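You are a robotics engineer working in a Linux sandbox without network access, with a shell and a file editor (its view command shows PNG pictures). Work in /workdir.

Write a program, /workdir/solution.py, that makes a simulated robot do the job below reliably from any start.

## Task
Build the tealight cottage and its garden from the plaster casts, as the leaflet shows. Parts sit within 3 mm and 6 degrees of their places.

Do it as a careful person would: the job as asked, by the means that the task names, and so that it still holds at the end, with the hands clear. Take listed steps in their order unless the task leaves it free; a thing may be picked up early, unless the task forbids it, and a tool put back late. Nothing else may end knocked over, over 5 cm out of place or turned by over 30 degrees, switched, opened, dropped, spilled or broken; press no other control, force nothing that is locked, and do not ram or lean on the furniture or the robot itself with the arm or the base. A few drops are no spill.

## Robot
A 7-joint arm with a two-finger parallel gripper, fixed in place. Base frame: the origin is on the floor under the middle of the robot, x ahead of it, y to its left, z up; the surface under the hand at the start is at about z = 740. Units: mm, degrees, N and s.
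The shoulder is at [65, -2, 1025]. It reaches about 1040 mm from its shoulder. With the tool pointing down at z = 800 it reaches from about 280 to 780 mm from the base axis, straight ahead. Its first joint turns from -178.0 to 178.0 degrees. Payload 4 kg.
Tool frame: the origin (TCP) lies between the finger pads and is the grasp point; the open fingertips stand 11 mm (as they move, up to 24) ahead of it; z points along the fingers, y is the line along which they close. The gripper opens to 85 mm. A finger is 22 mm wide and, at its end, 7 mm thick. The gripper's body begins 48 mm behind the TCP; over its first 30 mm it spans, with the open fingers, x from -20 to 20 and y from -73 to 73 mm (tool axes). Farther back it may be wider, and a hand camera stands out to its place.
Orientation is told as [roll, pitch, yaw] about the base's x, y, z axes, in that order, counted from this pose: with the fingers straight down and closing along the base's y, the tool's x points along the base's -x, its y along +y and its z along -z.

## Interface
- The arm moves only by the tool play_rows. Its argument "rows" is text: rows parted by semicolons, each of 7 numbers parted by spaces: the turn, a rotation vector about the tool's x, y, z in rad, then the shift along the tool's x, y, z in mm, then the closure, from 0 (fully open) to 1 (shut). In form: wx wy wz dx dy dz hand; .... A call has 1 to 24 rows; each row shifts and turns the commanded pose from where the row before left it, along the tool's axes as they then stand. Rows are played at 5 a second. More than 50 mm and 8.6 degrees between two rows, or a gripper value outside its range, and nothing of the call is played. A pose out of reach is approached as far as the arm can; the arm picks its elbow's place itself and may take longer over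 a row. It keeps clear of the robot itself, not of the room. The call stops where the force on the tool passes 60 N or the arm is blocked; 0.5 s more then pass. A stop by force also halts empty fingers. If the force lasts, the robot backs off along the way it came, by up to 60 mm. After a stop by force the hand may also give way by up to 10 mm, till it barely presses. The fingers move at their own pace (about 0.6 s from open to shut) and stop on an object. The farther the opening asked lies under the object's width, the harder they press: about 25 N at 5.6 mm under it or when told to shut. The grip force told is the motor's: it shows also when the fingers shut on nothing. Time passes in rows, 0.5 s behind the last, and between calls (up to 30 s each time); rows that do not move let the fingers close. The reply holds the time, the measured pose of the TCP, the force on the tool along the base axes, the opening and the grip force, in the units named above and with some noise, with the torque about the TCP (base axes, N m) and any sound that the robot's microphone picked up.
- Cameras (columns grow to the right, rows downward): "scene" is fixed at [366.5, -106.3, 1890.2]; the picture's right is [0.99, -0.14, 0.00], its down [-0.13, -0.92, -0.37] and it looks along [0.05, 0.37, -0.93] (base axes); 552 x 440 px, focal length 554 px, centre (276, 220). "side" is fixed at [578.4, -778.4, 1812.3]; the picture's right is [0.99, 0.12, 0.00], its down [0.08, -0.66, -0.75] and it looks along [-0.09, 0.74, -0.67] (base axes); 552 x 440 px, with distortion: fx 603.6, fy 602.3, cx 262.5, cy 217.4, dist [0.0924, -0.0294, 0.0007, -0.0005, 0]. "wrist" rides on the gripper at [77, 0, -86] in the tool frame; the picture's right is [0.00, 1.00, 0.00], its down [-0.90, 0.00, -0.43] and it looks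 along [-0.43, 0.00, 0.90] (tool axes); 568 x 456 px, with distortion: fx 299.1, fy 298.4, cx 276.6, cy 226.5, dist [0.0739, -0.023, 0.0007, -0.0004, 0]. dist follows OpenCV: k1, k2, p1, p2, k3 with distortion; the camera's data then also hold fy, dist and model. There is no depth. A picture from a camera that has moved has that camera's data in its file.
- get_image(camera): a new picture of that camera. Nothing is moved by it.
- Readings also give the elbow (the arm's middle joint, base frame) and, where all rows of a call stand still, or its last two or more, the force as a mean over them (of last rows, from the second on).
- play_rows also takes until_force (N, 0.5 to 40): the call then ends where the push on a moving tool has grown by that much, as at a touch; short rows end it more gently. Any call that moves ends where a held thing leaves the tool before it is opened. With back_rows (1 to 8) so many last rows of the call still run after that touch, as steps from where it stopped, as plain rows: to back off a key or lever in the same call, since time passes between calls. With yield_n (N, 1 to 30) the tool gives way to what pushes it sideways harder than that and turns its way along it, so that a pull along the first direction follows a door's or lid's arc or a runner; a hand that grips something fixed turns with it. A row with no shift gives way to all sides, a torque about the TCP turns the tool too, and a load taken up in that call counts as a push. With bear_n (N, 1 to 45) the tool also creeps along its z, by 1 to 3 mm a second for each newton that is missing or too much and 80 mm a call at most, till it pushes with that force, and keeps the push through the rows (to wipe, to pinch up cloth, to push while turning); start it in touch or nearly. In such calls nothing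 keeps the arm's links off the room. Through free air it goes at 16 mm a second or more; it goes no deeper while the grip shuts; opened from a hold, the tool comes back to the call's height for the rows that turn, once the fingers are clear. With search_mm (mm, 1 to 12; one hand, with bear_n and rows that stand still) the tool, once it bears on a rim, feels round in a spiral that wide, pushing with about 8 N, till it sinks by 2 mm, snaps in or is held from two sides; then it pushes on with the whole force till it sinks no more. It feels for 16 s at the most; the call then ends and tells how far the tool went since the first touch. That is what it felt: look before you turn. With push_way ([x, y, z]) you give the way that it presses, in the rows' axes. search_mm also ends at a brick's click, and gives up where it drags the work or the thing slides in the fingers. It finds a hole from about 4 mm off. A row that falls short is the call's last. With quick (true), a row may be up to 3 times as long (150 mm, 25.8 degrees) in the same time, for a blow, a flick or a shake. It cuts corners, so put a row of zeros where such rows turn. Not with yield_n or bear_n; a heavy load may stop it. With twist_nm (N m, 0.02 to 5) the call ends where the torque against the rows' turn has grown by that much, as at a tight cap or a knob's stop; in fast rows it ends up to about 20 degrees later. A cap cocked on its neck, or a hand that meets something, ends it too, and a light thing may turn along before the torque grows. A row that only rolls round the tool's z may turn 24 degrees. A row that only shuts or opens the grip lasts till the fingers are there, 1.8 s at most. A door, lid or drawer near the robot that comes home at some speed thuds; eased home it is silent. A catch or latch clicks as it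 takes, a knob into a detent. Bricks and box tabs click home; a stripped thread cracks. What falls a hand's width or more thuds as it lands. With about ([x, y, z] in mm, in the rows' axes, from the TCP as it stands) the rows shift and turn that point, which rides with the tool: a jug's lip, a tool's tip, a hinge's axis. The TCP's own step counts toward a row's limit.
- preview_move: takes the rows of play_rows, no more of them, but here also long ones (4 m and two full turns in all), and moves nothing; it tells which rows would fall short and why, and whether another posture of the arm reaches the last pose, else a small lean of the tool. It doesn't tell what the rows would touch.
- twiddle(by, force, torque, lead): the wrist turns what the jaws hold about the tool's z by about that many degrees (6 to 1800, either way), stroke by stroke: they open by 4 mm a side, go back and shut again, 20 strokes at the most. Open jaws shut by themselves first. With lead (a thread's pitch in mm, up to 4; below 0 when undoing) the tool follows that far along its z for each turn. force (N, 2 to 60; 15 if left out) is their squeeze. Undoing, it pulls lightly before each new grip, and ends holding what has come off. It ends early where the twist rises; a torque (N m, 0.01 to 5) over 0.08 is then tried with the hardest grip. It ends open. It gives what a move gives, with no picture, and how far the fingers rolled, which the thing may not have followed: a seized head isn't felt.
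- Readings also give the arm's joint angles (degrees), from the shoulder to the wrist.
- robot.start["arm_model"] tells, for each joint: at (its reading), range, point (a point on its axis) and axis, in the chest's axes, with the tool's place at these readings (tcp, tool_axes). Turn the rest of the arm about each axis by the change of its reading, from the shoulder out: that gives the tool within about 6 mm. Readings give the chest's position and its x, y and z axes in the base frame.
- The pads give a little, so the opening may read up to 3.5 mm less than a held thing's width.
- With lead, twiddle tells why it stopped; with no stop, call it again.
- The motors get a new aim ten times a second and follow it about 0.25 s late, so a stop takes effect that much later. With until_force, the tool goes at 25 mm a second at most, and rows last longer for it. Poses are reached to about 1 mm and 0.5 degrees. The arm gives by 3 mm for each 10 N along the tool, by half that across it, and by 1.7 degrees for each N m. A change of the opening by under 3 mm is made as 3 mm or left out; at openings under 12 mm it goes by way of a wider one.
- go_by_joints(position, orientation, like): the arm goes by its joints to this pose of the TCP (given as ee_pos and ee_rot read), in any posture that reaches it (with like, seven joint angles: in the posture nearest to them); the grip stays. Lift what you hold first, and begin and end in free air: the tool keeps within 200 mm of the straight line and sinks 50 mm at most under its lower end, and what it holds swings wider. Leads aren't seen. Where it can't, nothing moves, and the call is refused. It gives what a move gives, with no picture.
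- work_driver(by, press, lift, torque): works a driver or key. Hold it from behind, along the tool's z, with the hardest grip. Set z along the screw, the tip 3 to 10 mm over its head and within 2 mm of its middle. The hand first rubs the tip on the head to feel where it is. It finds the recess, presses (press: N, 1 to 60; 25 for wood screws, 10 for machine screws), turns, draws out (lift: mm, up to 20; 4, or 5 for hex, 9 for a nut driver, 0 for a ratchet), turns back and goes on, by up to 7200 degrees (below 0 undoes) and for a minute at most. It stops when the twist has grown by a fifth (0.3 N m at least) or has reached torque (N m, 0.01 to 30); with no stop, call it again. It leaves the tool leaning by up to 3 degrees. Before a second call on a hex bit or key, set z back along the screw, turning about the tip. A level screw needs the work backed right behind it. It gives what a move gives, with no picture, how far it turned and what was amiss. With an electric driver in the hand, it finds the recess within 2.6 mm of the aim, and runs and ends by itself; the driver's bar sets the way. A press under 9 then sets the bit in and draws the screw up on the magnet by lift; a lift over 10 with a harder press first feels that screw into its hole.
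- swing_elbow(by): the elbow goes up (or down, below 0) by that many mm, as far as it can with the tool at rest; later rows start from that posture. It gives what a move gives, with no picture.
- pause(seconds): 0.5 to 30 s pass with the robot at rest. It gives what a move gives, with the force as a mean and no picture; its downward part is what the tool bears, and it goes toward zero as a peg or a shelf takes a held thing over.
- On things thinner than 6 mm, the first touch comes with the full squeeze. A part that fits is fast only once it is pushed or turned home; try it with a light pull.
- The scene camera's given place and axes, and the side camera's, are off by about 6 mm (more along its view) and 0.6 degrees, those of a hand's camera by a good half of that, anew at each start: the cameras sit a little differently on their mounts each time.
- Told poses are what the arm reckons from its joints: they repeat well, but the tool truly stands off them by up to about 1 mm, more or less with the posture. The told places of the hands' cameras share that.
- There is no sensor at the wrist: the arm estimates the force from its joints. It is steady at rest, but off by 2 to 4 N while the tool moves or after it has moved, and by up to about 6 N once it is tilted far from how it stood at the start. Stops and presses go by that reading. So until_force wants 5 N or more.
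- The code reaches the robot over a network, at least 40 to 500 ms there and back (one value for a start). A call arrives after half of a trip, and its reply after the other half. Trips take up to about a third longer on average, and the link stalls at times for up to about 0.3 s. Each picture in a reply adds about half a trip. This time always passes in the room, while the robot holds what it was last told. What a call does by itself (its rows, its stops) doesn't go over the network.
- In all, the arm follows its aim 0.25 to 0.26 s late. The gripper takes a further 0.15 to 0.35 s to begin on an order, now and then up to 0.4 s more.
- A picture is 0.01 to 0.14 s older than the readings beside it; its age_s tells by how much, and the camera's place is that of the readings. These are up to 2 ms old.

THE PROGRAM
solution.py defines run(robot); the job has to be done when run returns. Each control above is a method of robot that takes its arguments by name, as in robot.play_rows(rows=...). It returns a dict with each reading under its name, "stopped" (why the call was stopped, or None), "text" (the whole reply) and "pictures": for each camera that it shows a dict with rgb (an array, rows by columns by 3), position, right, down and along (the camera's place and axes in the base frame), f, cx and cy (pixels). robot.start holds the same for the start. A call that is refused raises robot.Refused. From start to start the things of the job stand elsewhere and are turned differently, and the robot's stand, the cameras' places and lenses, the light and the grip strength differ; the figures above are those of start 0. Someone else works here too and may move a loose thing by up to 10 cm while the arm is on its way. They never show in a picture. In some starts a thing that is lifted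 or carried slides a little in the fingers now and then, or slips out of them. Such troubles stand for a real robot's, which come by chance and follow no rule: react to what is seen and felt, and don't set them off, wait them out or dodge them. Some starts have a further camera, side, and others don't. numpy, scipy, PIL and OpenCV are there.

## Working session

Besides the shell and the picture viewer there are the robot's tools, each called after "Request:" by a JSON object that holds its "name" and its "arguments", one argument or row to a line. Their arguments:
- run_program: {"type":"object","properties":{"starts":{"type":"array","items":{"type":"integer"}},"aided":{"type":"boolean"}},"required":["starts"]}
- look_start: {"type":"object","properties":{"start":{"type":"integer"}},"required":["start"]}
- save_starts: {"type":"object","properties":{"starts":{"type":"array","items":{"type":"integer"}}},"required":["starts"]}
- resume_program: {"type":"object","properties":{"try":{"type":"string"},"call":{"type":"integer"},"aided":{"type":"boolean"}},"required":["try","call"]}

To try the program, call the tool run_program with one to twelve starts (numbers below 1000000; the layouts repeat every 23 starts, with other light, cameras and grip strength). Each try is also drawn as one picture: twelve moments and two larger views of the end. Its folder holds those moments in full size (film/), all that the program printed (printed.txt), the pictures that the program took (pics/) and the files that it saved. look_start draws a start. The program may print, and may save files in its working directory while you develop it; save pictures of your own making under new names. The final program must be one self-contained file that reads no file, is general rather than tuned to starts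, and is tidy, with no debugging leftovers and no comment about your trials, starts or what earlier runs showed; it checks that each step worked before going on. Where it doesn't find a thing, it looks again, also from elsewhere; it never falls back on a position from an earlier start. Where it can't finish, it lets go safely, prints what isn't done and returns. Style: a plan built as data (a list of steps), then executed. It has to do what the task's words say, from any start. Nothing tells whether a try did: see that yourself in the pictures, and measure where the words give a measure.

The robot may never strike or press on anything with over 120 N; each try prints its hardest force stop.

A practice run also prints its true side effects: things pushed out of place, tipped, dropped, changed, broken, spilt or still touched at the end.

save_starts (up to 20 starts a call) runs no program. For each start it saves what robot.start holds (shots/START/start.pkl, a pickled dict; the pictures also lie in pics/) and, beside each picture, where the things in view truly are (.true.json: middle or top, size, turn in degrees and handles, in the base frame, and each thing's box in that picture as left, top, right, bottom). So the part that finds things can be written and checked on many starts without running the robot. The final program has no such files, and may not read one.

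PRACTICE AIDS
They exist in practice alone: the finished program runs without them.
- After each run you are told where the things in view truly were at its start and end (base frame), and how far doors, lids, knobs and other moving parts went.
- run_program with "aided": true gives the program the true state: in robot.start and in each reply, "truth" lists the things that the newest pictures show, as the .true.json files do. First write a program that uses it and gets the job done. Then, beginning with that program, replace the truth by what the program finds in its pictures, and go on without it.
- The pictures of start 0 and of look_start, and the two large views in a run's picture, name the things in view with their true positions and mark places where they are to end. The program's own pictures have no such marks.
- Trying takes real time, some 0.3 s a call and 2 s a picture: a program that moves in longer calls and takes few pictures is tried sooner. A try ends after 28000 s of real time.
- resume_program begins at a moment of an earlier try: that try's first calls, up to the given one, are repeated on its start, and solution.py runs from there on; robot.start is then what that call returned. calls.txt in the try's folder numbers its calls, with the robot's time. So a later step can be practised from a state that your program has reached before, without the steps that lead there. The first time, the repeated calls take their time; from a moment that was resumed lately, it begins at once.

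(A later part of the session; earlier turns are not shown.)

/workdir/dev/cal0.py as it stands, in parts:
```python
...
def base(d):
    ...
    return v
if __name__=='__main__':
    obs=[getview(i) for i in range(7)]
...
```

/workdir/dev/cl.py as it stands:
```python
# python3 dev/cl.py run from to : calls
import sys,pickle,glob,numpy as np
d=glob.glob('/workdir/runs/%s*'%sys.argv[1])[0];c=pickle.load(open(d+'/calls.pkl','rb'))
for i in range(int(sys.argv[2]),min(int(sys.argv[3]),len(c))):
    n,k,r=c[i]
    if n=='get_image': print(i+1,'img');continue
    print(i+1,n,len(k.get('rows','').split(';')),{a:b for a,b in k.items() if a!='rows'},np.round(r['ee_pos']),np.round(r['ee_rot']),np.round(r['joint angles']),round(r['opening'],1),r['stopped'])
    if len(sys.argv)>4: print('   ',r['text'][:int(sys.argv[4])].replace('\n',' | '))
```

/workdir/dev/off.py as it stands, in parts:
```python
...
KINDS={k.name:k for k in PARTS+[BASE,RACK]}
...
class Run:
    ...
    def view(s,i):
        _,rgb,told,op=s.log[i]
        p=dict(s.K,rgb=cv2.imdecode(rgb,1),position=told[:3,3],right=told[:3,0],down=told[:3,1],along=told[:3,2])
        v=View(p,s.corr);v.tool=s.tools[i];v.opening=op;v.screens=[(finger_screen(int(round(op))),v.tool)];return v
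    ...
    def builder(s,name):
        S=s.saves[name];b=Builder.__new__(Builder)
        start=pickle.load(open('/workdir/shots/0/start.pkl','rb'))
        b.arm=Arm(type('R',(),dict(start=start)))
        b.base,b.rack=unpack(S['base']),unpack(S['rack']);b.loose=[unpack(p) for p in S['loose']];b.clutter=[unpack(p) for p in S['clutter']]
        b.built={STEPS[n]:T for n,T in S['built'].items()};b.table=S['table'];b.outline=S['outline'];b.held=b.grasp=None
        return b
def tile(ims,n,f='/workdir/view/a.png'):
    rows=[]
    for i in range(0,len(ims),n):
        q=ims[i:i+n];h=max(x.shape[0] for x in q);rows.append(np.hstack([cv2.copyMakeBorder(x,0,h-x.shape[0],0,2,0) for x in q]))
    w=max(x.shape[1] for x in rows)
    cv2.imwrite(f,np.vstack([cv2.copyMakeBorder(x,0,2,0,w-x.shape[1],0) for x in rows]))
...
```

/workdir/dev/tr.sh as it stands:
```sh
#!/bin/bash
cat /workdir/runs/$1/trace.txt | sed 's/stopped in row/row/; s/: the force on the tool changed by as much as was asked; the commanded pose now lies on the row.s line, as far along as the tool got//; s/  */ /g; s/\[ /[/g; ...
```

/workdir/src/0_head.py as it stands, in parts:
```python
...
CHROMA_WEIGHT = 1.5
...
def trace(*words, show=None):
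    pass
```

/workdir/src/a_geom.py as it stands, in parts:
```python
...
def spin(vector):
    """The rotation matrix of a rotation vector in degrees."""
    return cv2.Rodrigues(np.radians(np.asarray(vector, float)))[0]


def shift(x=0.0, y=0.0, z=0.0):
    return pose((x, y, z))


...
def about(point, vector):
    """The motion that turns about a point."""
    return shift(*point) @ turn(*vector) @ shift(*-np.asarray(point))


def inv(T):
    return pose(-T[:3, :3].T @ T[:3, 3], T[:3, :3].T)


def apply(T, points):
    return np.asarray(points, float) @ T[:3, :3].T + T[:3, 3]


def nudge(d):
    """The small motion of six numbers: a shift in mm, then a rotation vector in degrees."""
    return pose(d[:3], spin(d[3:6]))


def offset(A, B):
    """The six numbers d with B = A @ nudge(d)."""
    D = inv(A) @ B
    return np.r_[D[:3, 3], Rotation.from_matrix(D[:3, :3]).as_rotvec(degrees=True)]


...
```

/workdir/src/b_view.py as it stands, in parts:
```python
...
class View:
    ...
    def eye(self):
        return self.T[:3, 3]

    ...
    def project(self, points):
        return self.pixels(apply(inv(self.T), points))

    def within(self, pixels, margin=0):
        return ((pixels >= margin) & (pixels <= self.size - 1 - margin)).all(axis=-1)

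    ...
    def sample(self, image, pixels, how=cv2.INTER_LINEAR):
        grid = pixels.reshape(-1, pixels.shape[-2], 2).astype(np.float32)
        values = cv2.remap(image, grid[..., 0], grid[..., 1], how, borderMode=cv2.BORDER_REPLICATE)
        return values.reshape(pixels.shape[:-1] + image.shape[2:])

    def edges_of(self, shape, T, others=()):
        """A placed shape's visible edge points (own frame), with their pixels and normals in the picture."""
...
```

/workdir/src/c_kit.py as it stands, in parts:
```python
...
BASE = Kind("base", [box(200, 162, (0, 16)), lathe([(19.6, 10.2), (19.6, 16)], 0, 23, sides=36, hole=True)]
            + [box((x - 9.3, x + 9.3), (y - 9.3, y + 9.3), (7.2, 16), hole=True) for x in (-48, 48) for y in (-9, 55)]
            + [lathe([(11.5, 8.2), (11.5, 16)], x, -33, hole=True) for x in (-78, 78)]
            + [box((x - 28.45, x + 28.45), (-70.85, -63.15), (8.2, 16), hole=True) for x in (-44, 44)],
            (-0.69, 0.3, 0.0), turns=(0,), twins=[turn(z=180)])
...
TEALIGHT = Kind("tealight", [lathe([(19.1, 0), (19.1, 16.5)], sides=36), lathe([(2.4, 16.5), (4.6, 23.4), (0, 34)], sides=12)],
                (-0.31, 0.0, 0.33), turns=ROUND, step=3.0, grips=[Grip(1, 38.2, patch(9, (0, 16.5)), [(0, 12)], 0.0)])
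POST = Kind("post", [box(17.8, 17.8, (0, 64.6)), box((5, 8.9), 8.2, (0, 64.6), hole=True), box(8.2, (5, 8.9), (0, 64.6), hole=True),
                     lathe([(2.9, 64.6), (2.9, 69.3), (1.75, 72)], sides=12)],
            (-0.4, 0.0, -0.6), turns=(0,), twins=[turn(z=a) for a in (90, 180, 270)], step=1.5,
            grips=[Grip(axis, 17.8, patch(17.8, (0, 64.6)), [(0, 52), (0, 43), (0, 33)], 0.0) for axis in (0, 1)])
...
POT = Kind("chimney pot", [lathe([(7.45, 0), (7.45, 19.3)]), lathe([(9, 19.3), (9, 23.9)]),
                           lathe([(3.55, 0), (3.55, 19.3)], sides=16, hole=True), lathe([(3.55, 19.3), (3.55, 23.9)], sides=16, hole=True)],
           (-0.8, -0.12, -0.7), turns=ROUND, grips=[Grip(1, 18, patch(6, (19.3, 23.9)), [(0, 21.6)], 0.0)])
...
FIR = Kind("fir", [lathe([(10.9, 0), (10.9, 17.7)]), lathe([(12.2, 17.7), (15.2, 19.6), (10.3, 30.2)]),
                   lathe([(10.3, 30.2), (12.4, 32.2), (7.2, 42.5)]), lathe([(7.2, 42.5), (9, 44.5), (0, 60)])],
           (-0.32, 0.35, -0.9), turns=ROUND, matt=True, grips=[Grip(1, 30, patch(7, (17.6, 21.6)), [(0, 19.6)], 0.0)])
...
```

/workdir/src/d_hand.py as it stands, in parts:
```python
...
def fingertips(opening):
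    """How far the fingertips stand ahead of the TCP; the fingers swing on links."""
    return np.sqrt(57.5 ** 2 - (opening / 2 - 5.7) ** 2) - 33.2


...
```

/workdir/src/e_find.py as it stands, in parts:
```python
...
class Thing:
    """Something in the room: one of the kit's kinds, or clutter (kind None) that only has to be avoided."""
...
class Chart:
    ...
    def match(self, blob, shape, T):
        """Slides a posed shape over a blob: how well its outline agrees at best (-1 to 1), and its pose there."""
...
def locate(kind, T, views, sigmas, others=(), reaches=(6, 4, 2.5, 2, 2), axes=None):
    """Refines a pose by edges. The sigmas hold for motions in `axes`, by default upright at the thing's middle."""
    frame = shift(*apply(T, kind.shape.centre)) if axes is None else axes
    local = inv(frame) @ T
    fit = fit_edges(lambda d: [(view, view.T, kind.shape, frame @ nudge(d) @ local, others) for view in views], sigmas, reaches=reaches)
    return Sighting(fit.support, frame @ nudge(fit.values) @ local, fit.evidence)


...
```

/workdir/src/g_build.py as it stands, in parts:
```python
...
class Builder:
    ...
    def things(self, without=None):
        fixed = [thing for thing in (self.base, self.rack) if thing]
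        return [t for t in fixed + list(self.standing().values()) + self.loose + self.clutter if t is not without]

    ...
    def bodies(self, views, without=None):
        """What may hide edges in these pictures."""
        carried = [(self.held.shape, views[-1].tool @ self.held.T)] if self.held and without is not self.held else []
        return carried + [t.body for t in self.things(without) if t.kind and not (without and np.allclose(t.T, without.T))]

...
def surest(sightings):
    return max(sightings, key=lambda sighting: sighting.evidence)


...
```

View /workdir/view/a.png

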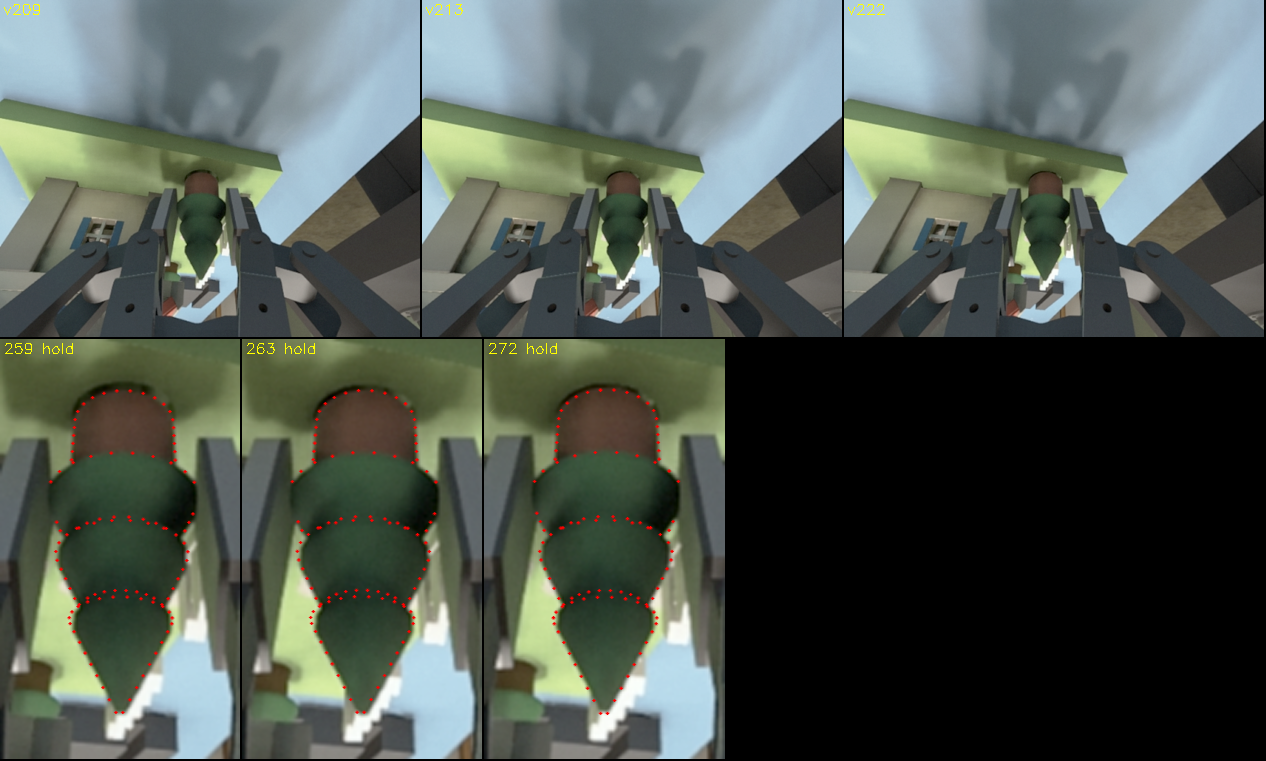

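```bash
cd /workdir && python3 dev/cl.py 028_start25 703 728 | grep -v img; dev/tr.sh 028_start25 | awk '/^STEP left fir/,0' | grep '^base\|STEP\|pressed\|TROU' | head -40; cat > dev/x1.py <<'E'
exec(open('/workdir/dev/off.py').read())
R=Run('028_start25');b=R.builder('T1');b.held=None
ims=[]
for i in (204,209):
    v=R.view(i);hold=[s for s in R.shows if s[0]==i and s[2]=='hold'][0][3]
    others=[(FIR.shape,hold)]+b.bodies([v],b.base)
    s=locate(BASE,b.base.T,[v],[2,2,.7,.15,.15,1],others,(6,3,2,2));print(s.support,offset(b.base.T,s.T))
    P=v.edges_of(BASE.shape,s.T,others)[1]
    im=np.clip((v.rgb[:,:,::-1]/255.)**0.7*255,0,255).astype('uint8')[110:300,0:400];sc=3.2
    im=cv2.resize(im,None,fx=sc,fy=sc,interpolation=cv2.INTER_CUBIC)
    for u in (P-(0,110)+.5)*sc-.5: cv2.circle(im,(int(u[0]*16),int(u[1]*16)),16,(0,0,255),-1,cv2.LINE_AA,4)
    ims.append(im)
tile(ims,1)
E
python3 dev/x1.py
```

```text
704 play_rows 10 {'until_force': 6.0} [ 446. -143.  794.] [ -1. -21. 102.] [-32.  43.   0. 100. -20.  53. -32.] 30.0 stopped in row 6: the force on the tool changed by as much as was asked; the commanded pose now lies on the row's line, as far along as the tool got
705 play_rows 3 {} [ 446. -144.  796.] [ -1. -21. 102.] [-32.  43.   0. 100. -19.  54. -32.] 30.0 None
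706 play_rows 3 {} [ 446. -144.  796.] [ -1. -21. 102.] [-32.  43.   0. 100. -19.  54. -32.] 30.0 None
707 play_rows 6 {} [ 445. -144.  827.] [ -1. -21. 102.] [-31.  39.   1.  99. -19.  58. -33.] 30.0 None
708 play_rows 13 {} [ 505. -239.  882.] [ -0. -20.  92.] [-35.  44.   5.  75. -20.  76. -41.] 30.0 None
709 play_rows 13 {} [ 515. -263.  803.] [ -0. -20.  90.] [-36.  53.   6.  74. -21.  68. -39.] 30.0 None
711 play_rows 6 {} [ 513. -265.  792.] [ -0. -20.  90.] [-37.  53.   6.  74. -22.  67. -38.] 30.0 None
712 play_rows 13 {'until_force': 6.0} [ 514. -265.  778.] [  0. -20.  90.] [-36.  55.   6.  74. -22.  66. -38.] 30.0 None
713 play_rows 1 {} [ 514. -265.  778.] [  0. -20.  90.] [-36.  55.   6.  74. -22.  66. -38.] 41.4 None
714 play_rows 1 {} [ 514. -265.  778.] [  0. -20.  90.] [-36.  55.   6.  74. -22.  66. -38.] 41.4 None
715 play_rows 10 {} [ 514. -286.  834.] [  0. -20.  90.] [-38.  52.   7.  69. -21.  75. -40.] 41.4 None
716 play_rows 1 {} [ 514. -286.  834.] [  0. -20.  90.] [-38.  52.   7.  69. -21.  75. -40.] 53.6 None
717 play_rows 1 {} [ 514. -286.  834.] [  0. -20.  90.] [-38.  52.   7.  69. -21.  75. -40.] 53.6 None
718 play_rows 13 {} [ 513. -286. 1050.] [  0. -20.  90.] [-38.  43.   8.  46. -20. 105. -49.] 53.6 None
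719 play_rows 1 {} [ 513. -286. 1050.] [  0. -20.  90.] [-38.  43.   8.  46. -20. 105. -49.] 85.1 None
720 play_rows 1 {} [ 513. -286. 1050.] [  0. -20.  90.] [-38.  43.   8.  46. -20. 105. -49.] 85.1 None
721 play_rows 22 {} [ 265. -204. 1050.] [ -0.  26. 135.] [-88. -23. -25. 126. -22.  52.  28.] 85.1 None
722 swing_elbow 1 {'by': 20} [ 265. -204. 1050.] [  0.  26. 135.] [-88. -23. -25. 126. -22.  52.  28.] 85.1 None
724 play_rows 12 {} [ 345.  -50. 1050.] [  0.  26. 170.] [-83. -32. -36. 126. -38.  63.  50.] 85.1 None
725 swing_elbow 1 {'by': 48} [ 345.  -50. 1050.] [  0.  26. 170.] [-83. -31. -36. 126. -38.  63.  50.] 85.1 None
727 play_rows 12 {} [ 323.  123. 1051.] [  -0.   26. -155.] [-84. -50. -36. 126. -52.  93.  79.] 85.1 None
728 swing_elbow 1 {'by': 134} [ 323.  123. 1051.] [  -0.   26. -155.] [-84. -50. -36. 126. -52.  93.  79.] 85.1 None
STEP left fir @560
base 0.95 [0.5 0.64 0.07 -0.04 -0.21 0.11]
base 0.97 [0. 0.16 -0.2 -0. -0.05 0.04]
base 0.97 [0.18 -0.13 0.17 -0. -0.02 -0.02]
base 0.96 [-0.11 0.23 -0.04 0. -0.03 0.]
base 0.96 [0.19 -0.12 0.07 0. 0.01 -0.]
base 0.96 [-0.28 0.04 -0.12 0.01 0.01 0.01]
pressed None [-0.3 0.6 -0.6] [0.41 0.3 1.] depth 7.8
base 0.91 [0.25 -0.01 0.05 0.03 0.03 -0.09]
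STEP right fir @596
TROUBLE the fir is not where it was T0 @608
base 0.88 [0.63 0.31 -0.22 -0.04 -0.05 -0.26]
base 0.94 [-1.03 -0.78 0.01 -0. 0.11 0.23]
base 0.92 [0.03 -0.12 0.09 0. 0.07 -0.02]
base 0.91 [0.13 0. -0.09 0.01 0.02 -0.01]
base 0.91 [-0.16 -0.12 0.2 0.01 0.02 0.03]
base 0.91 [-0.03 0.16 -0.1 0.01 0.02 -0.01]
base 0.91 [-0.18 -0.2 0.03 -0. 0.01 -0.01]
pressed row 6 [0.7 -0.5 -0.5] [0.28 0.04 7.5] depth 7.8
base 0.9 [0.16 0.09 -0.07 0.01 0. -0.02]
base 0.93 [0.16 -0.17 0.01 0.01 -0. 0.03]
base 0.91 [-0.22 -0.06 0.01 -0.01 0. -0.02]
base 0.91 [0.23 0.22 0.07 0. 0.01 0.]
pressed row 6 [-0.1 -0.1 -0.9] [0.39 0.08 7.17] depth 7.8
base 0.91 [-0.22 0.04 0.2 0.01 -0.02 0.]
base 0.9 [0.09 -0.1 -0.21 0. 0. -0.03]
base 0.93 [0.03 0.18 -0.02 -0.02 0. 0.04]
base 0.91 [-0.21 -0.29 0.09 0.02 0. 0.]
base 0.91 [0.01 0.18 -0.1 0.01 -0.01 -0.02]
base 0.92 [0.12 -0.01 -0.07 -0.01 0.02 -0.02]
pressed row 6 [0.7 -0.5 0.] [0.88 -0.41 8.05] depth 7.8
base 0.9 [-0.18 -0.11 0.05 -0.01 0.02 0.03]
base 0.91 [0.25 -0.09 0.2 0.02 -0.02 -0.02]
base 0.92 [0.02 0.05 0.07 -0.01 -0. 0.02]
pressed row 6 [0.3 0.1 -0.9] [0.04 0.13 7.89] depth 7.8
TROUBLE it does not go in T1 @705
TROUBLE the arm stopped: fell short T2 @745
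TROUBLE the arm stopped: fell short T3 @764
0.9391498669753787 [-0.11  0.33 -0.13 -0.03  0.02  0.03]
0.9067074286169237 [-0.25  0.07 -0.2  -0.01  0.01  0.01]
```

View /workdir/view/a.png

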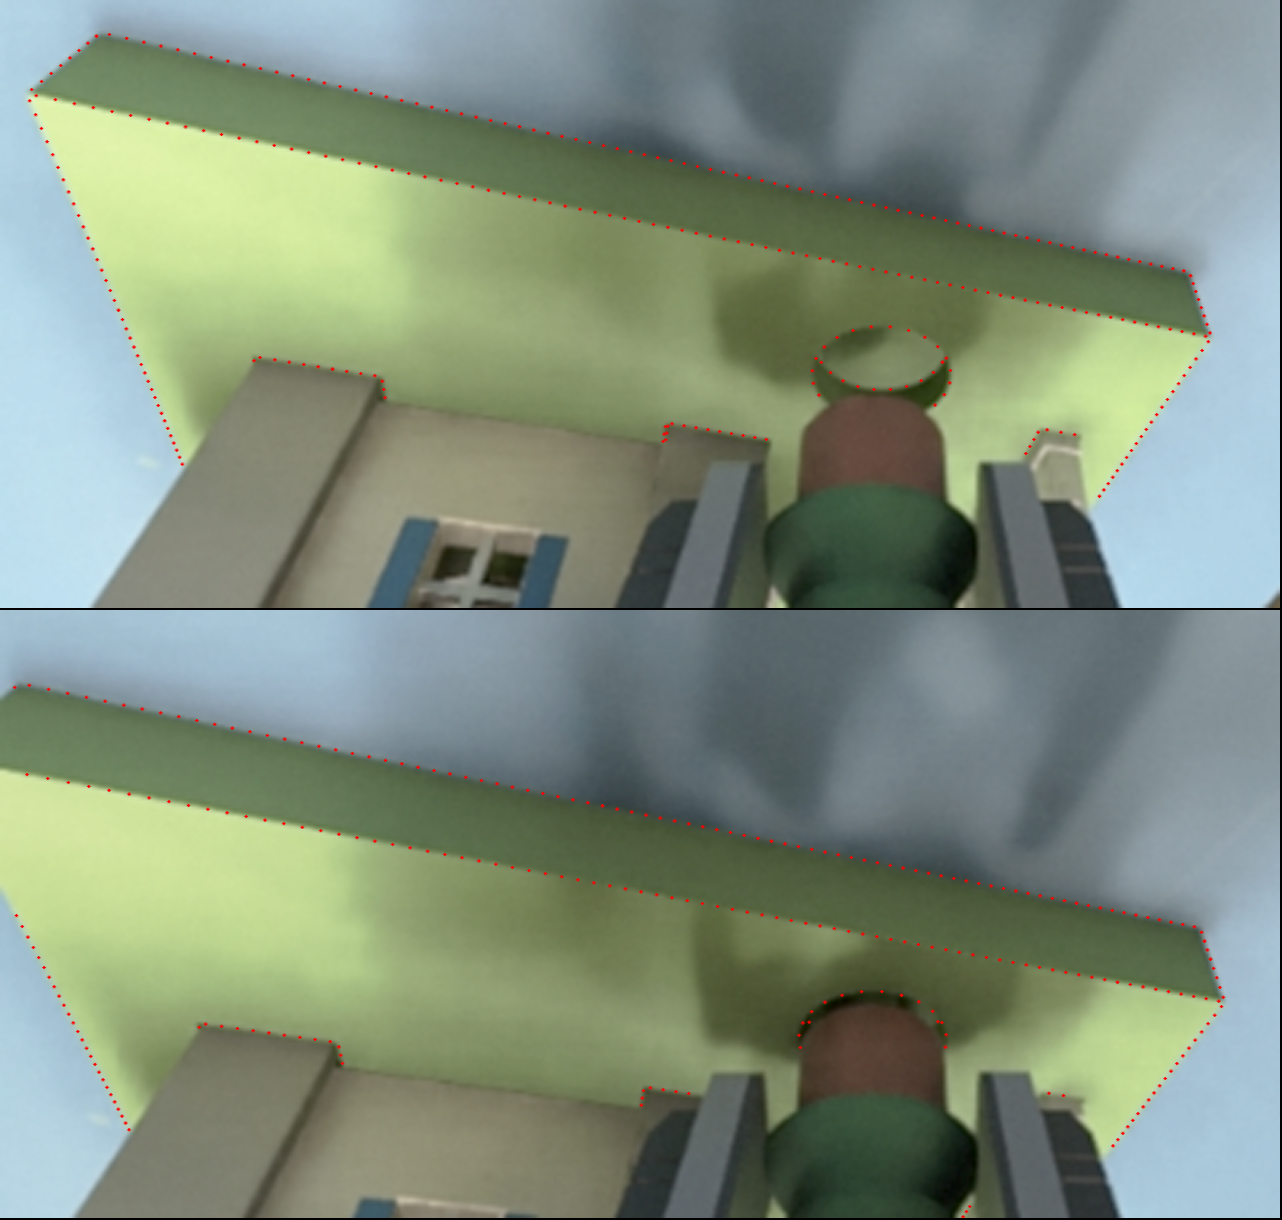

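```bash
cd /workdir && cat > dev/eps.py <<'E'
exec(open('/workdir/dev/off.py').read())
import re
def episodes(r):
    R=Run(r);lines=open(R.d+'/trace.txt').read().split('\n');out=[];kind=None;cur=None;step=None
    for l in lines:
        if l.startswith('STEP'): step=l[5:].split(' @')[0]
        m=re.match(r'\[(\d+)/(\d+)\] (\w+) (.*)',l)
        if l.startswith('SLID') and cur: cur['slid'].append(len(cur['holds']))
        if l.startswith('pressed') and cur: cur['press'].append(len(cur['holds']))
        if l.startswith('TROUBLE') and cur: cur['trouble']=l[8:40];cur=None if 'go in' not in l else cur
        if l.startswith('grasp'): width=float(l.split()[3])
        if not m: continue
        n=int(m[1])
        if m[3]=='pin': kind=KINDS[re.match(r'([a-z ]+) ',m[4])[1]]
        if m[3]=='between':
            cur=dict(run=r,kind=kind,step=step,between=n,holds=[],slid=[],press=[],trouble='',width=width);out.append(cur)
        if m[3]=='hold' and cur: cur['holds'].append(n)
    out=[e for e in out if e['holds']]
    for e in out:
        rel=lambda n:inv(R.tools[R.shows[n][0]])@R.shows[n][3]
        T0,T1=rel(e['between']),rel(e['holds'][0])
        d=offset(np.eye(4),T1@inv(T0))*(0,1,0,1,0,1)
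        e['T0']=nudge(d)@T0;e['old']=[rel(n) for n in e['holds']];e['views']=[R.shows[n][0] for n in e['holds']];e['taken']=R.tools[R.shows[e['between']][0]]
    return R,out
RUNS=[os.path.basename(d) for p in ('025','027','028') for d in sorted(glob.glob('/workdir/runs/%s*'%p))]
E
cat > dev/x2.py <<'E'
exec(open('/workdir/dev/eps.py').read())
DIRECTIONS=12
def ridges(view):
    tones=view.tones*np.float32([1,CHROMA_WEIGHT**.5,CHROMA_WEIGHT**.5])
    gx,gy=(cv2.Sobel(tones,cv2.CV_32F,*o,scale=0.25) for o in ((1,0),(0,1)))
    xx,xy,yy=(cv2.GaussianBlur((a*b).sum(-1),(0,0),0.7) for a,b in ((gx,gx),(gx,gy),(gy,gy)))
    maps=[]
    for a in np.arange(DIRECTIONS)*np.pi/DIRECTIONS:
        c,s=np.cos(a),np.sin(a)
        power=np.maximum(xx*np.float32(c*c)+xy*np.float32(2*c*s)+yy*np.float32(s*s),0)
        at=np.sqrt(power)
        beside=sum(cv2.warpAffine(at,np.c_[np.eye(2),k*np.array([c,s])],at.shape[::-1],borderMode=cv2.BORDER_REPLICATE) for k in (-2,2))/2
        maps.append(np.maximum(at-beside,0)/(at+4)*(power/(xx+yy+1e-3))**2)
    return np.array(maps)
def scores(view,maps,shape,T,shifts,others,level=0.12):
    points,pixels,normals,weights=view.edges_of(shape,T,others)
    if not len(points): return np.zeros(len(shifts)),0
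    world=apply(T,points)
    rate=np.hypot(*[((view.project(world+view.tool[:3,k])-pixels)*normals).sum(1) for k in (0,2)])
    w=weights*np.minimum(rate,0.8)**2
    bins=np.round(np.arctan2(normals[:,1],normals[:,0])/np.pi*DIRECTIONS).astype(int)%DIRECTIONS
    moved=view.project(world+(shifts@view.tool[:3,:3].T)[:,None])
    inside=view.within(moved,2)
    moved[...,1]+=bins*maps.shape[1]
    r=view.sample(maps.reshape(-1,maps.shape[2]),moved)
    return ((r-level)*inside)@w,w.sum()
def grid(xs,zs): return np.array([(x,0,z) for x in xs for z in zs],float)
def search(view,shape,H,others):
    maps=ridges(view);wide=np.array([cv2.dilate(m,np.ones((3,3))) for m in maps])
    c=np.array([0,0,fingertips(view.opening)-8])
    P=lambda x,z,a:view.tool@about(c,(0,a,0))@shift(x,0,z)@H
    e,total=scores(view,maps,shape,view.tool@H,grid([-.25,0,.25],[-.25,0,.25]),others);e=e.max()
    G=grid(np.arange(-8,8.1,1),np.arange(-6,20.1,1));A=np.arange(-36,37,1.5)
    S=np.array([scores(view,wide,shape,P(0,0,a),G@spin((0,a,0)).T,others,0.17)[0] for a in A])
    out=[]
    for _ in range(8):
        i,j=np.unravel_index(S.argmax(),S.shape);a,t=A[i],G[j]
        S[np.ix_(abs(A-a)<2,np.linalg.norm(G-t,axis=1)<1.5)]=-1e9
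        g=t+grid(np.arange(-1,1.1,.25),np.arange(-1,1.1,.25))
        best=max((s.max(),*g[s.argmax()][::2],b) for b in a+np.arange(-1,1.1,.5) for s in [scores(view,maps,shape,P(0,0,b),g@spin((0,b,0)).T,others)[0]])
        out.append(best)
    return e/total,sorted([(s/total,x,z,a) for s,x,z,a in out],reverse=True),total,P
if __name__=='__main__':
  for r,sel in [('028_start21',[48,49,55,58,67,76]),('028_start20',[18,19,24,40,132]),('028_start22',[33,69,70,100,127]),('028_start29',[133]),('028_start19',[164]),('028_start27',[44]),('028_start25',[253,259,272])]:
    R,E=episodes(r)
    for e in E:
        for n,vi in zip(e['holds'],e['views']):
            if n in sel:
                t=time.time();ex,c,total,P=search(R.view(vi),e['kind'].shape,e['T0'],[])
                print(r,n,e['kind'].name,'%.2f'%ex,round(total,1),' | '.join('%.2f %.1f %.1f %.1f'%k for k in c[:5]),'%.1fs'%(time.time()-t))
E
python3 dev/x2.py
```

```text
028_start21 48 window wall 0.29 9.7 0.29 0.0 0.2 0.0 | 0.26 -0.5 1.0 0.0 | 0.25 0.5 -1.2 0.0 | 0.23 1.0 -3.2 -0.5 | 0.21 2.0 0.5 -3.5 0.4s
028_start21 49 window wall -0.00 9.7 0.17 0.8 4.2 -3.5 | 0.16 0.5 5.0 -3.5 | 0.12 -1.0 10.8 -3.0 | 0.10 -2.8 -0.2 -18.5 | 0.09 2.5 -3.5 -4.5 0.3s
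028_start21 55 window wall -0.01 9.7 0.16 0.5 5.0 -3.5 | 0.16 1.2 2.5 -4.0 | 0.11 2.2 -2.5 -4.5 | 0.09 -2.8 -0.2 -18.5 | 0.09 3.0 1.0 -0.5 0.3s
028_start21 58 window wall -0.01 9.7 0.21 0.8 4.5 -7.5 | 0.20 0.8 5.0 -7.5 | 0.17 -1.8 15.0 -18.0 | 0.14 -0.5 11.5 -7.0 | 0.14 -1.8 4.2 -18.0 0.3s
028_start21 67 window wall -0.01 9.7 0.20 1.0 4.0 -10.0 | 0.20 1.0 4.0 -10.0 | 0.18 -0.8 11.5 -18.0 | 0.17 0.0 11.0 -9.5 | 0.15 -0.8 3.5 -18.0 0.3s
028_start21 76 window wall -0.03 9.7 0.24 1.8 2.5 -17.0 | 0.22 1.8 2.0 -17.0 | 0.16 3.2 19.0 8.5 | 0.16 1.8 8.0 -17.0 | 0.15 4.8 15.5 8.0 0.3s
028_start20 18 post -0.07 41.1 0.15 -2.0 17.2 -1.0 | 0.14 -3.0 18.5 -1.0 | 0.14 -1.0 16.0 -1.5 | 0.12 0.5 14.0 -2.0 | 0.11 -2.0 17.0 0.5 0.5s
028_start20 19 post -0.07 41.1 0.20 -1.5 16.8 -1.5 | 0.20 -1.0 16.0 -1.5 | 0.18 -3.2 19.0 -1.0 | 0.17 0.5 14.5 4.5 | 0.17 1.8 13.0 4.0 0.5s
028_start20 24 post -0.05 41.1 0.23 0.5 14.0 1.0 | 0.23 -1.0 16.0 -1.5 | 0.23 -1.0 16.0 -1.5 | 0.21 -1.0 16.0 1.5 | 0.21 1.2 13.0 1.0 0.5s
028_start20 40 post -0.06 41.1 0.20 -1.8 18.0 -1.5 | 0.20 -2.5 19.0 -1.0 | 0.19 -1.0 17.0 -1.5 | 0.15 -1.2 17.2 0.5 | 0.15 0.5 15.0 -2.5 0.5s
028_start20 132 gable -0.09 72.1 0.12 -3.2 21.0 -0.5 | 0.10 -0.8 19.0 0.5 | 0.09 -4.5 20.5 2.0 | 0.08 0.0 17.8 0.5 | 0.07 -2.2 19.8 -2.0 0.6s
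028_start22 33 post -0.07 39.6 0.09 -0.5 19.2 -21.5 | 0.09 0.0 17.5 -21.5 | 0.07 0.8 14.0 -7.5 | 0.07 0.8 14.0 -7.5 | 0.07 2.0 11.8 -8.0 0.5s
028_start22 69 side wall -0.09 6.8 0.30 2.8 0.5 0.5 | 0.29 2.5 1.0 0.5 | 0.23 7.5 -3.2 -5.5 | 0.23 5.2 -1.2 -2.5 | 0.22 7.2 -3.0 -5.5 0.3s
028_start22 70 side wall -0.07 6.8 0.23 7.0 6.2 15.0 | 0.22 7.2 6.0 15.0 | 0.22 5.8 8.0 15.5 | 0.22 -1.5 17.2 18.5 | 0.21 7.8 18.5 37.0 0.3s
028_start22 100 side wall -0.06 6.8 0.23 3.5 8.5 16.0 | 0.22 3.0 9.2 16.0 | 0.22 2.8 0.5 2.5 | 0.19 2.5 1.0 2.5 | 0.19 -3.8 17.2 19.0 0.3s
028_start22 127 side wall -0.05 6.8 0.28 0.8 -3.8 35.0 | 0.25 0.0 -3.5 35.0 | 0.24 7.0 17.0 15.0 | 0.23 -0.2 17.5 24.0 | 0.22 3.5 17.8 19.0 0.3s
028_start29 133 gable -0.03 59.9 0.15 -4.0 0.5 -0.5 | 0.14 -4.2 0.2 -2.0 | 0.11 -6.2 13.8 12.0 | 0.11 -4.8 -0.2 -5.0 | 0.08 -4.0 7.8 8.5 0.6s
028_start19 164 ridge -0.04 41.2 0.30 -4.0 -6.5 -0.5 | 0.25 -4.5 -5.0 -1.5 | 0.15 -5.8 -2.8 -3.0 | 0.14 -4.2 0.5 -8.5 | 0.11 -7.0 -0.5 -4.0 0.4s
028_start27 44 post -0.08 45.8 0.14 -4.2 17.5 -1.5 | 0.13 -2.5 14.8 2.0 | 0.13 -5.8 19.2 -1.0 | 0.12 -3.5 16.0 2.0 | 0.12 -1.0 13.0 1.5 0.8s
028_start25 253 fir 0.23 41.9 0.26 0.0 -1.0 -0.5 | 0.25 -0.2 -0.8 0.5 | 0.24 -1.0 0.0 1.0 | 0.23 1.0 -2.0 -1.0 | 0.23 -0.8 0.0 -0.5 0.5s
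028_start25 259 fir 0.17 41.9 0.19 0.0 -0.8 -1.0 | 0.18 0.0 -0.8 0.5 | 0.18 0.0 -1.0 0.5 | 0.17 -0.8 0.0 -0.5 | 0.16 1.0 -2.0 -1.0 0.4s
028_start25 272 fir 0.13 41.9 0.18 -0.2 -1.0 0.5 | 0.17 0.0 -1.2 0.5 | 0.17 0.0 -1.2 -0.5 | 0.16 0.8 -1.5 5.0 | 0.16 1.2 -2.0 5.0 0.4s
```

```bash
cd /workdir && cat > dev/x3.py <<'E'
src=open('/workdir/dev/x2.py').read().split("if __name__")[0];exec(src)
def crop(v,P,label,size=420,box=None):
    im=np.clip((v.rgb[:,:,::-1]/255.)**0.7*255,0,255).astype('uint8')
    lo,hi=np.maximum(P.min(0)-(45,30),0).astype(int),np.minimum(P.max(0)+(45,30),(568,456)).astype(int)
    sc=size/max(hi-lo);im=cv2.resize(im[lo[1]:hi[1],lo[0]:hi[0]],None,fx=sc,fy=sc,interpolation=cv2.INTER_CUBIC)
    for u in (P-lo+.5)*sc-.5: cv2.circle(im,(int(u[0]*16),int(u[1]*16)),14,(0,0,255),-1,cv2.LINE_AA,4)
    cv2.putText(im,label,(3,14),0,0.45,(0,255,255),1);return im
if __name__=='__main__':
  ims=[]
  for r,sel in [('028_start20',[19,132]),('028_start22',[33,69,70]),('028_start29',[133]),('028_start19',[164]),('028_start27',[44])]:
    R,E=episodes(r)
    for e in E:
        for n,vi in zip(e['holds'],e['views']):
            if n in sel:
                v=R.view(vi);ex,c,total,P=search(v,e['kind'].shape,e['T0'],[])
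                ims.append(crop(v,v.edges_of(e['kind'].shape,P(*c[0][1:]))[1],'%s %d %.1f %.1f %.1f'%(r[-2:],n,*c[0][1:]),520))
  tile(ims,4)
E
python3 dev/x3.py
```

```text
(no output)
```

View /workdir/view/a.png

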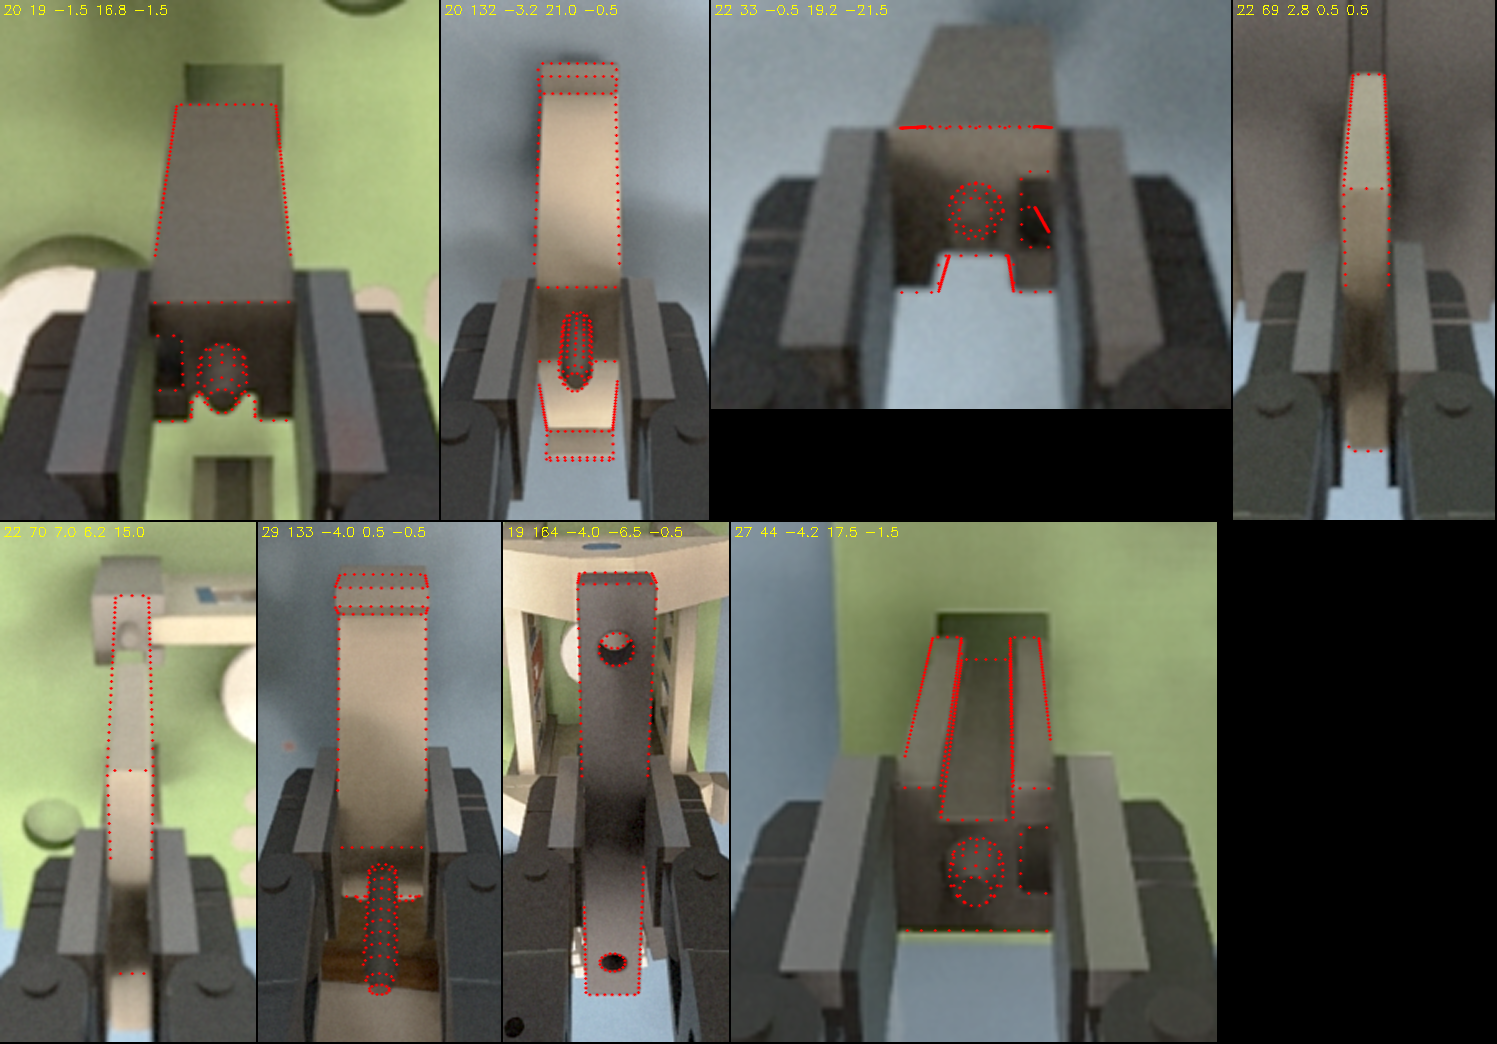

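```bash
cd /workdir && dev/tr.sh 028_start29 | grep -A7 '^STEP left gable' | cut -c1-160; dev/tr.sh 028_start19 | grep -A40 '^STEP ridge' | grep -v '^base\|guide' | head -22| cut -c1-160; python3 dev/sh.py 028_start29 3 480 130 131 132 && cp view/a.png view/b.png;  python3 dev/sh.py 028_start22 3 480 67 68 v116; python3 -c "
import cv2,numpy as np
a,b=cv2.imread('view/a.png'),cv2.imread('view/b.png');h=max(len(a),len(b))
cv2.imwrite('view/a.png',np.hstack([cv2.copyMakeBorder(x,0,h-len(x),0,0,0) for x in (b,a)]))"
```

```text
STEP left gable @367
[131/119] pin gable 0.63 [31.] [-0.8 -1. -0. 0. 0. -1.1]
grasp True 0.4 18 lean 10 10 tips 0 0
[132/120] between 0.48 [-0.29 0.09 -0.02 0. -0. 0.11] [0.11 -0.88 0.9 -1.6 -0.57 -0.76]
opening 18.0 15.6 [-0.7 -2.5 0.9]
[133/121] hold 0.33 [0.06 -0.02 0.01 -0.03 -0.01 0.04] 0.14 0.18 [-0.8 0. -4.4]
TROUBLE the part is not in the hand as expected T1 @382
[134/122] hold 0.33 [0.1 0. 0.05 0.01 -0.01 -0.02] 0.15 0.19 [-0.8 0. -4.4]
STEP ridge @407
elbow 12 4
[143/109] pin ridge 0.66 [37.] [0.5 1.7 -0. 0. -0. -0.5]
grasp True 1.7 15.7 lean 0 0 tips 0 0
[144/110] between 0.68 [0.06 -0.05 0. -0. 0. -0.] [0.03 0.26 -0. 0.97 -0.48 0.11]
opening 15.8 18.7 [-0.2 2.6 -0.1]
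SLID [0. -0. -3.] [0. 0. 1.]
[145/111] hold 0.73 [-0.05 -0.19 0.03 -0.02 0.02 -0.5] 0.16 0.38 [0. -0. -3.]
[146/112] hold 0.63 [0.12 -0.19 0.03 -0.03 0.01 -0.48] 0.35 0.35 [0. 0. 0.]
miss [-0.78 0.19 15.02] [-0.31 -0.38 -0.65] stray 1.08
[149/113] hold 0.6 [-0.28 -0.19 -0.07 -0.03 -0.05 -0.53] 0.39 0.39 [0. 0. -0.5]
miss [0.88 -0.39 2.34] [0.38 1.17 -0.26] stray 1.06
[152/114] hold 0.57 [-0.22 -0.13 -0.1 -0.03 -0.07 -0.61] 0.35 0.35 [0. 0. -0.5]
miss [0.01 -0.23 1.85] [-0.54 0.43 0.] stray 0.27
[155/115] hold 0.58 [-0.19 -0.16 -0.08 -0.03 -0.05 -0.61] 0.35 0.35 [0. 0. -0.5]
miss [-0.02 -0.31 1.78] [-0.68 0.36 0.01] stray 0.35
[158/116] hold 0.63 [-0.27 -0.15 -0.07 -0.03 -0.03 -0.57] 0.36 0.36 [0. -0. -0.5]
miss [0.15 -0.48 1.81] [-1.43 0.36 0.05] stray 0.60
[161/117] hold 0.61 [-0.19 -0.17 -0.08 -0.03 -0.08 -0.61] 0.33 0.33 [0. 0. -0.5]
miss [0.1 -0.55 1.64] [0.55 0.37 -0.03] stray 0.54
pressed row 6 [-0.8 0.1 -1.6] [-0.44 0.11 19.24] depth 22.3
[164/118] hold 0.41 [0.19 -0.02 0.02 -0.01 0. -0.16] 0.16 0.16 [0. -0. 0.5]
```

View /workdir/view/a.png

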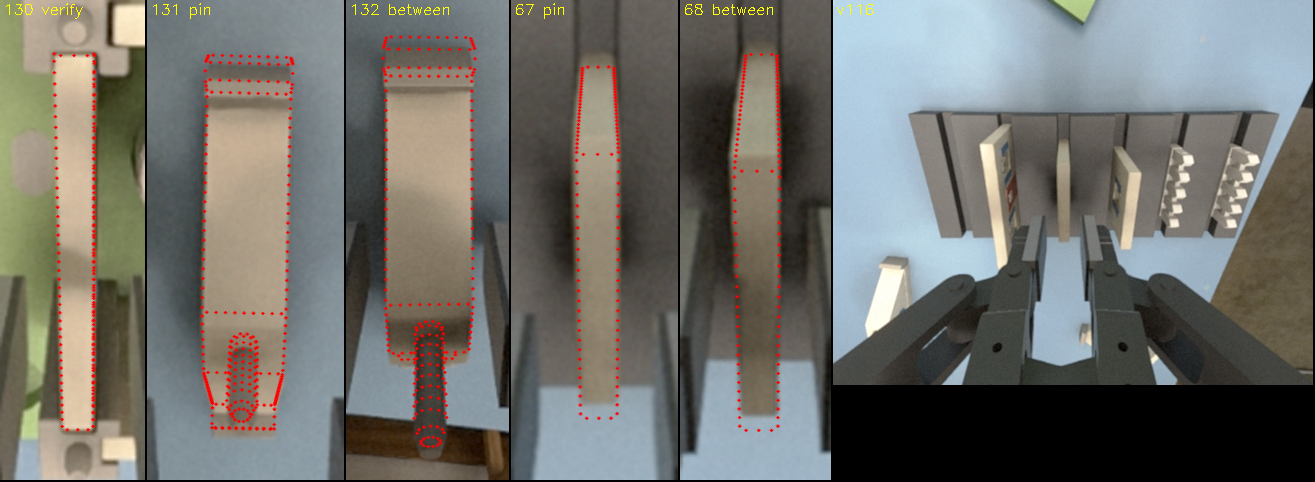

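```bash
cd /workdir && cat > dev/x4.py <<'E'
exec(open('/workdir/dev/eps.py').read())
from collections import defaultdict
stat=defaultdict(list)
for r in RUNS[int(sys.argv[1])::2]:
    R=Run(r);lines=open(R.d+'/trace.txt').read().split('\n');b=None
    for l in lines:
        if l.startswith('STEP'): b=R.builder(l[5:].split(' @')[0])
        m=re.match(r'\[(\d+)/(\d+)\] pin ([a-z ]+) ([\d.]+)',l)
        if not m or float(m[4])<0.6: continue
        kind=KINDS[m[3]];vi,_,_,T=R.shows[int(m[1])];v=R.view(vi);th=Thing(kind,T)
        others=[t.body for t in b.things() if t.kind and np.linalg.norm(t.centre-th.centre)>15]
        stat[kind.name].append(float(m[4]))
        if kind in (POST,POT,FIR,TEALIGHT): continue
        way=T[:3,np.ptp(kind.shape.corners,axis=0).argmax()]
        fits=[locate(kind,shift(*way*d)@T,[v],[5,5,.2,.1,.1,8],others,(4,2.5,2)) for d in (0,-3,3,-6,6,-9,9)]
        best=surest(fits);d=offset(T,best.T)
        if np.linalg.norm(d[:3])>0.5: print(r,m[1],kind.name,m[4],'%.2f %.2f'%(fits[0].support,best.support),d.round(1),np.round([f.evidence for f in fits]))
for k,v in stat.items(): print(k,len(v),np.percentile(v,[0,5,20,50,80]))
E
(python3 dev/x4.py 0 > /tmp/o0 &  python3 dev/x4.py 1 > /tmp/o1; wait; cat /tmp/o0 /tmp/o1)
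```

```text
028_start22 67 side wall 0.66 0.66 0.80 [-0.9 -0.1  3.   0.  -0.   0.1] [17. 19. 29.  8. 29.  8. 20.]
028_start29 131 gable 0.63 0.63 0.85 [-0.1  3.5  0.  -0.   0.   0.2] [ 31.  14.  70.   7.  23. -16.  21.]
tealight 9 [0.71 0.73 0.77 0.8  0.82]
post 76 [0.71 0.76 0.78 0.84 0.88]
window wall 9 [0.91 0.91 0.94 0.97 0.97]
side wall 19 [0.66 0.89 0.93 0.95 0.97]
door wall 8 [0.9  0.91 0.94 0.96 0.99]
gable 18 [0.63 0.74 0.8  0.86 0.91]
ridge 8 [0.77 0.78 0.79 0.83 0.9 ]
slab 27 [0.81 0.87 0.92 0.93 0.96]
chimney pot 16 [0.7  0.77 0.83 0.88 0.9 ]
fence 16 [0.7  0.72 0.75 0.82 0.88]
fir 16 [0.76 0.79 0.81 0.84 0.9 ]
028_start19 143 ridge 0.66 0.67 0.85 [ 3.6  0.  -0.   0.   0.   0.1] [39. 31. 70. 36. 37. 30. 29.]
028_start27 65 side wall 0.99 0.99 0.86 [ 0.4 -0.1  6.  -0.   0.   0. ] [44. 39. 40. 28. 52. 25. 15.]
028_start27 242 fence 0.83 0.83 0.75 [-4.5  0.2 -0.   0.   0.   0. ] [26. 25. 26. 29. 17. 21. 16.]
028_start27 252 fence 0.84 0.81 0.82 [-11.6   0.1   0.    0.   -0.    0.2] [23. 22. 24. 25.  7. 36. 14.]
tealight 8 [0.72 0.73 0.77 0.8  0.83]
post 67 [0.72 0.76 0.81 0.85 0.9 ]
window wall 7 [0.95 0.95 0.96 0.99 0.99]
side wall 12 [0.94 0.95 0.95 0.96 0.98]
door wall 6 [0.9  0.91 0.94 0.96 0.99]
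gable 12 [0.82 0.82 0.83 0.88 0.9 ]
ridge 7 [0.66 0.71 0.82 0.84 0.86]
slab 23 [0.87 0.88 0.89 0.93 0.95]
chimney pot 12 [0.76 0.77 0.83 0.89 0.9 ]
fence 13 [0.73 0.74 0.79 0.85 0.87]
fir 17 [0.76 0.78 0.83 0.86 0.88]
```

```bash
cd /workdir && dev/tr.sh 028_start27 | grep -A12 '^STEP right fence' | cut -c1-160 | grep -v slot;  python3 dev/sh.py 028_start27 4 480 65 242 252 253
```

```text
STEP right fence @706
[252/197] pin fence 0.84 [26.] [0.6 0.3 -0. -0. -0. -0.3]
grasp True 3.0 6 lean 30 30 tips 0 0
[253/198] between 0.84 [-0.09 -0.22 0. -0. -0. 0.09] [-0.63 0.47 -0.24 -0.1 0.12 -0.18]
opening 6.1 19.3 [1.4 -1.8 0.8]
STOP @722 row 7: the held thing left the tool; the commanded pose is now the measured one
TROUBLE the arm stopped: row 7: the held thing left the tool; the commanded pose is now the measured one T1 @722
base 0.64 [-0.03 0.21 -0.15 0.04 0.12 -0.37]
```

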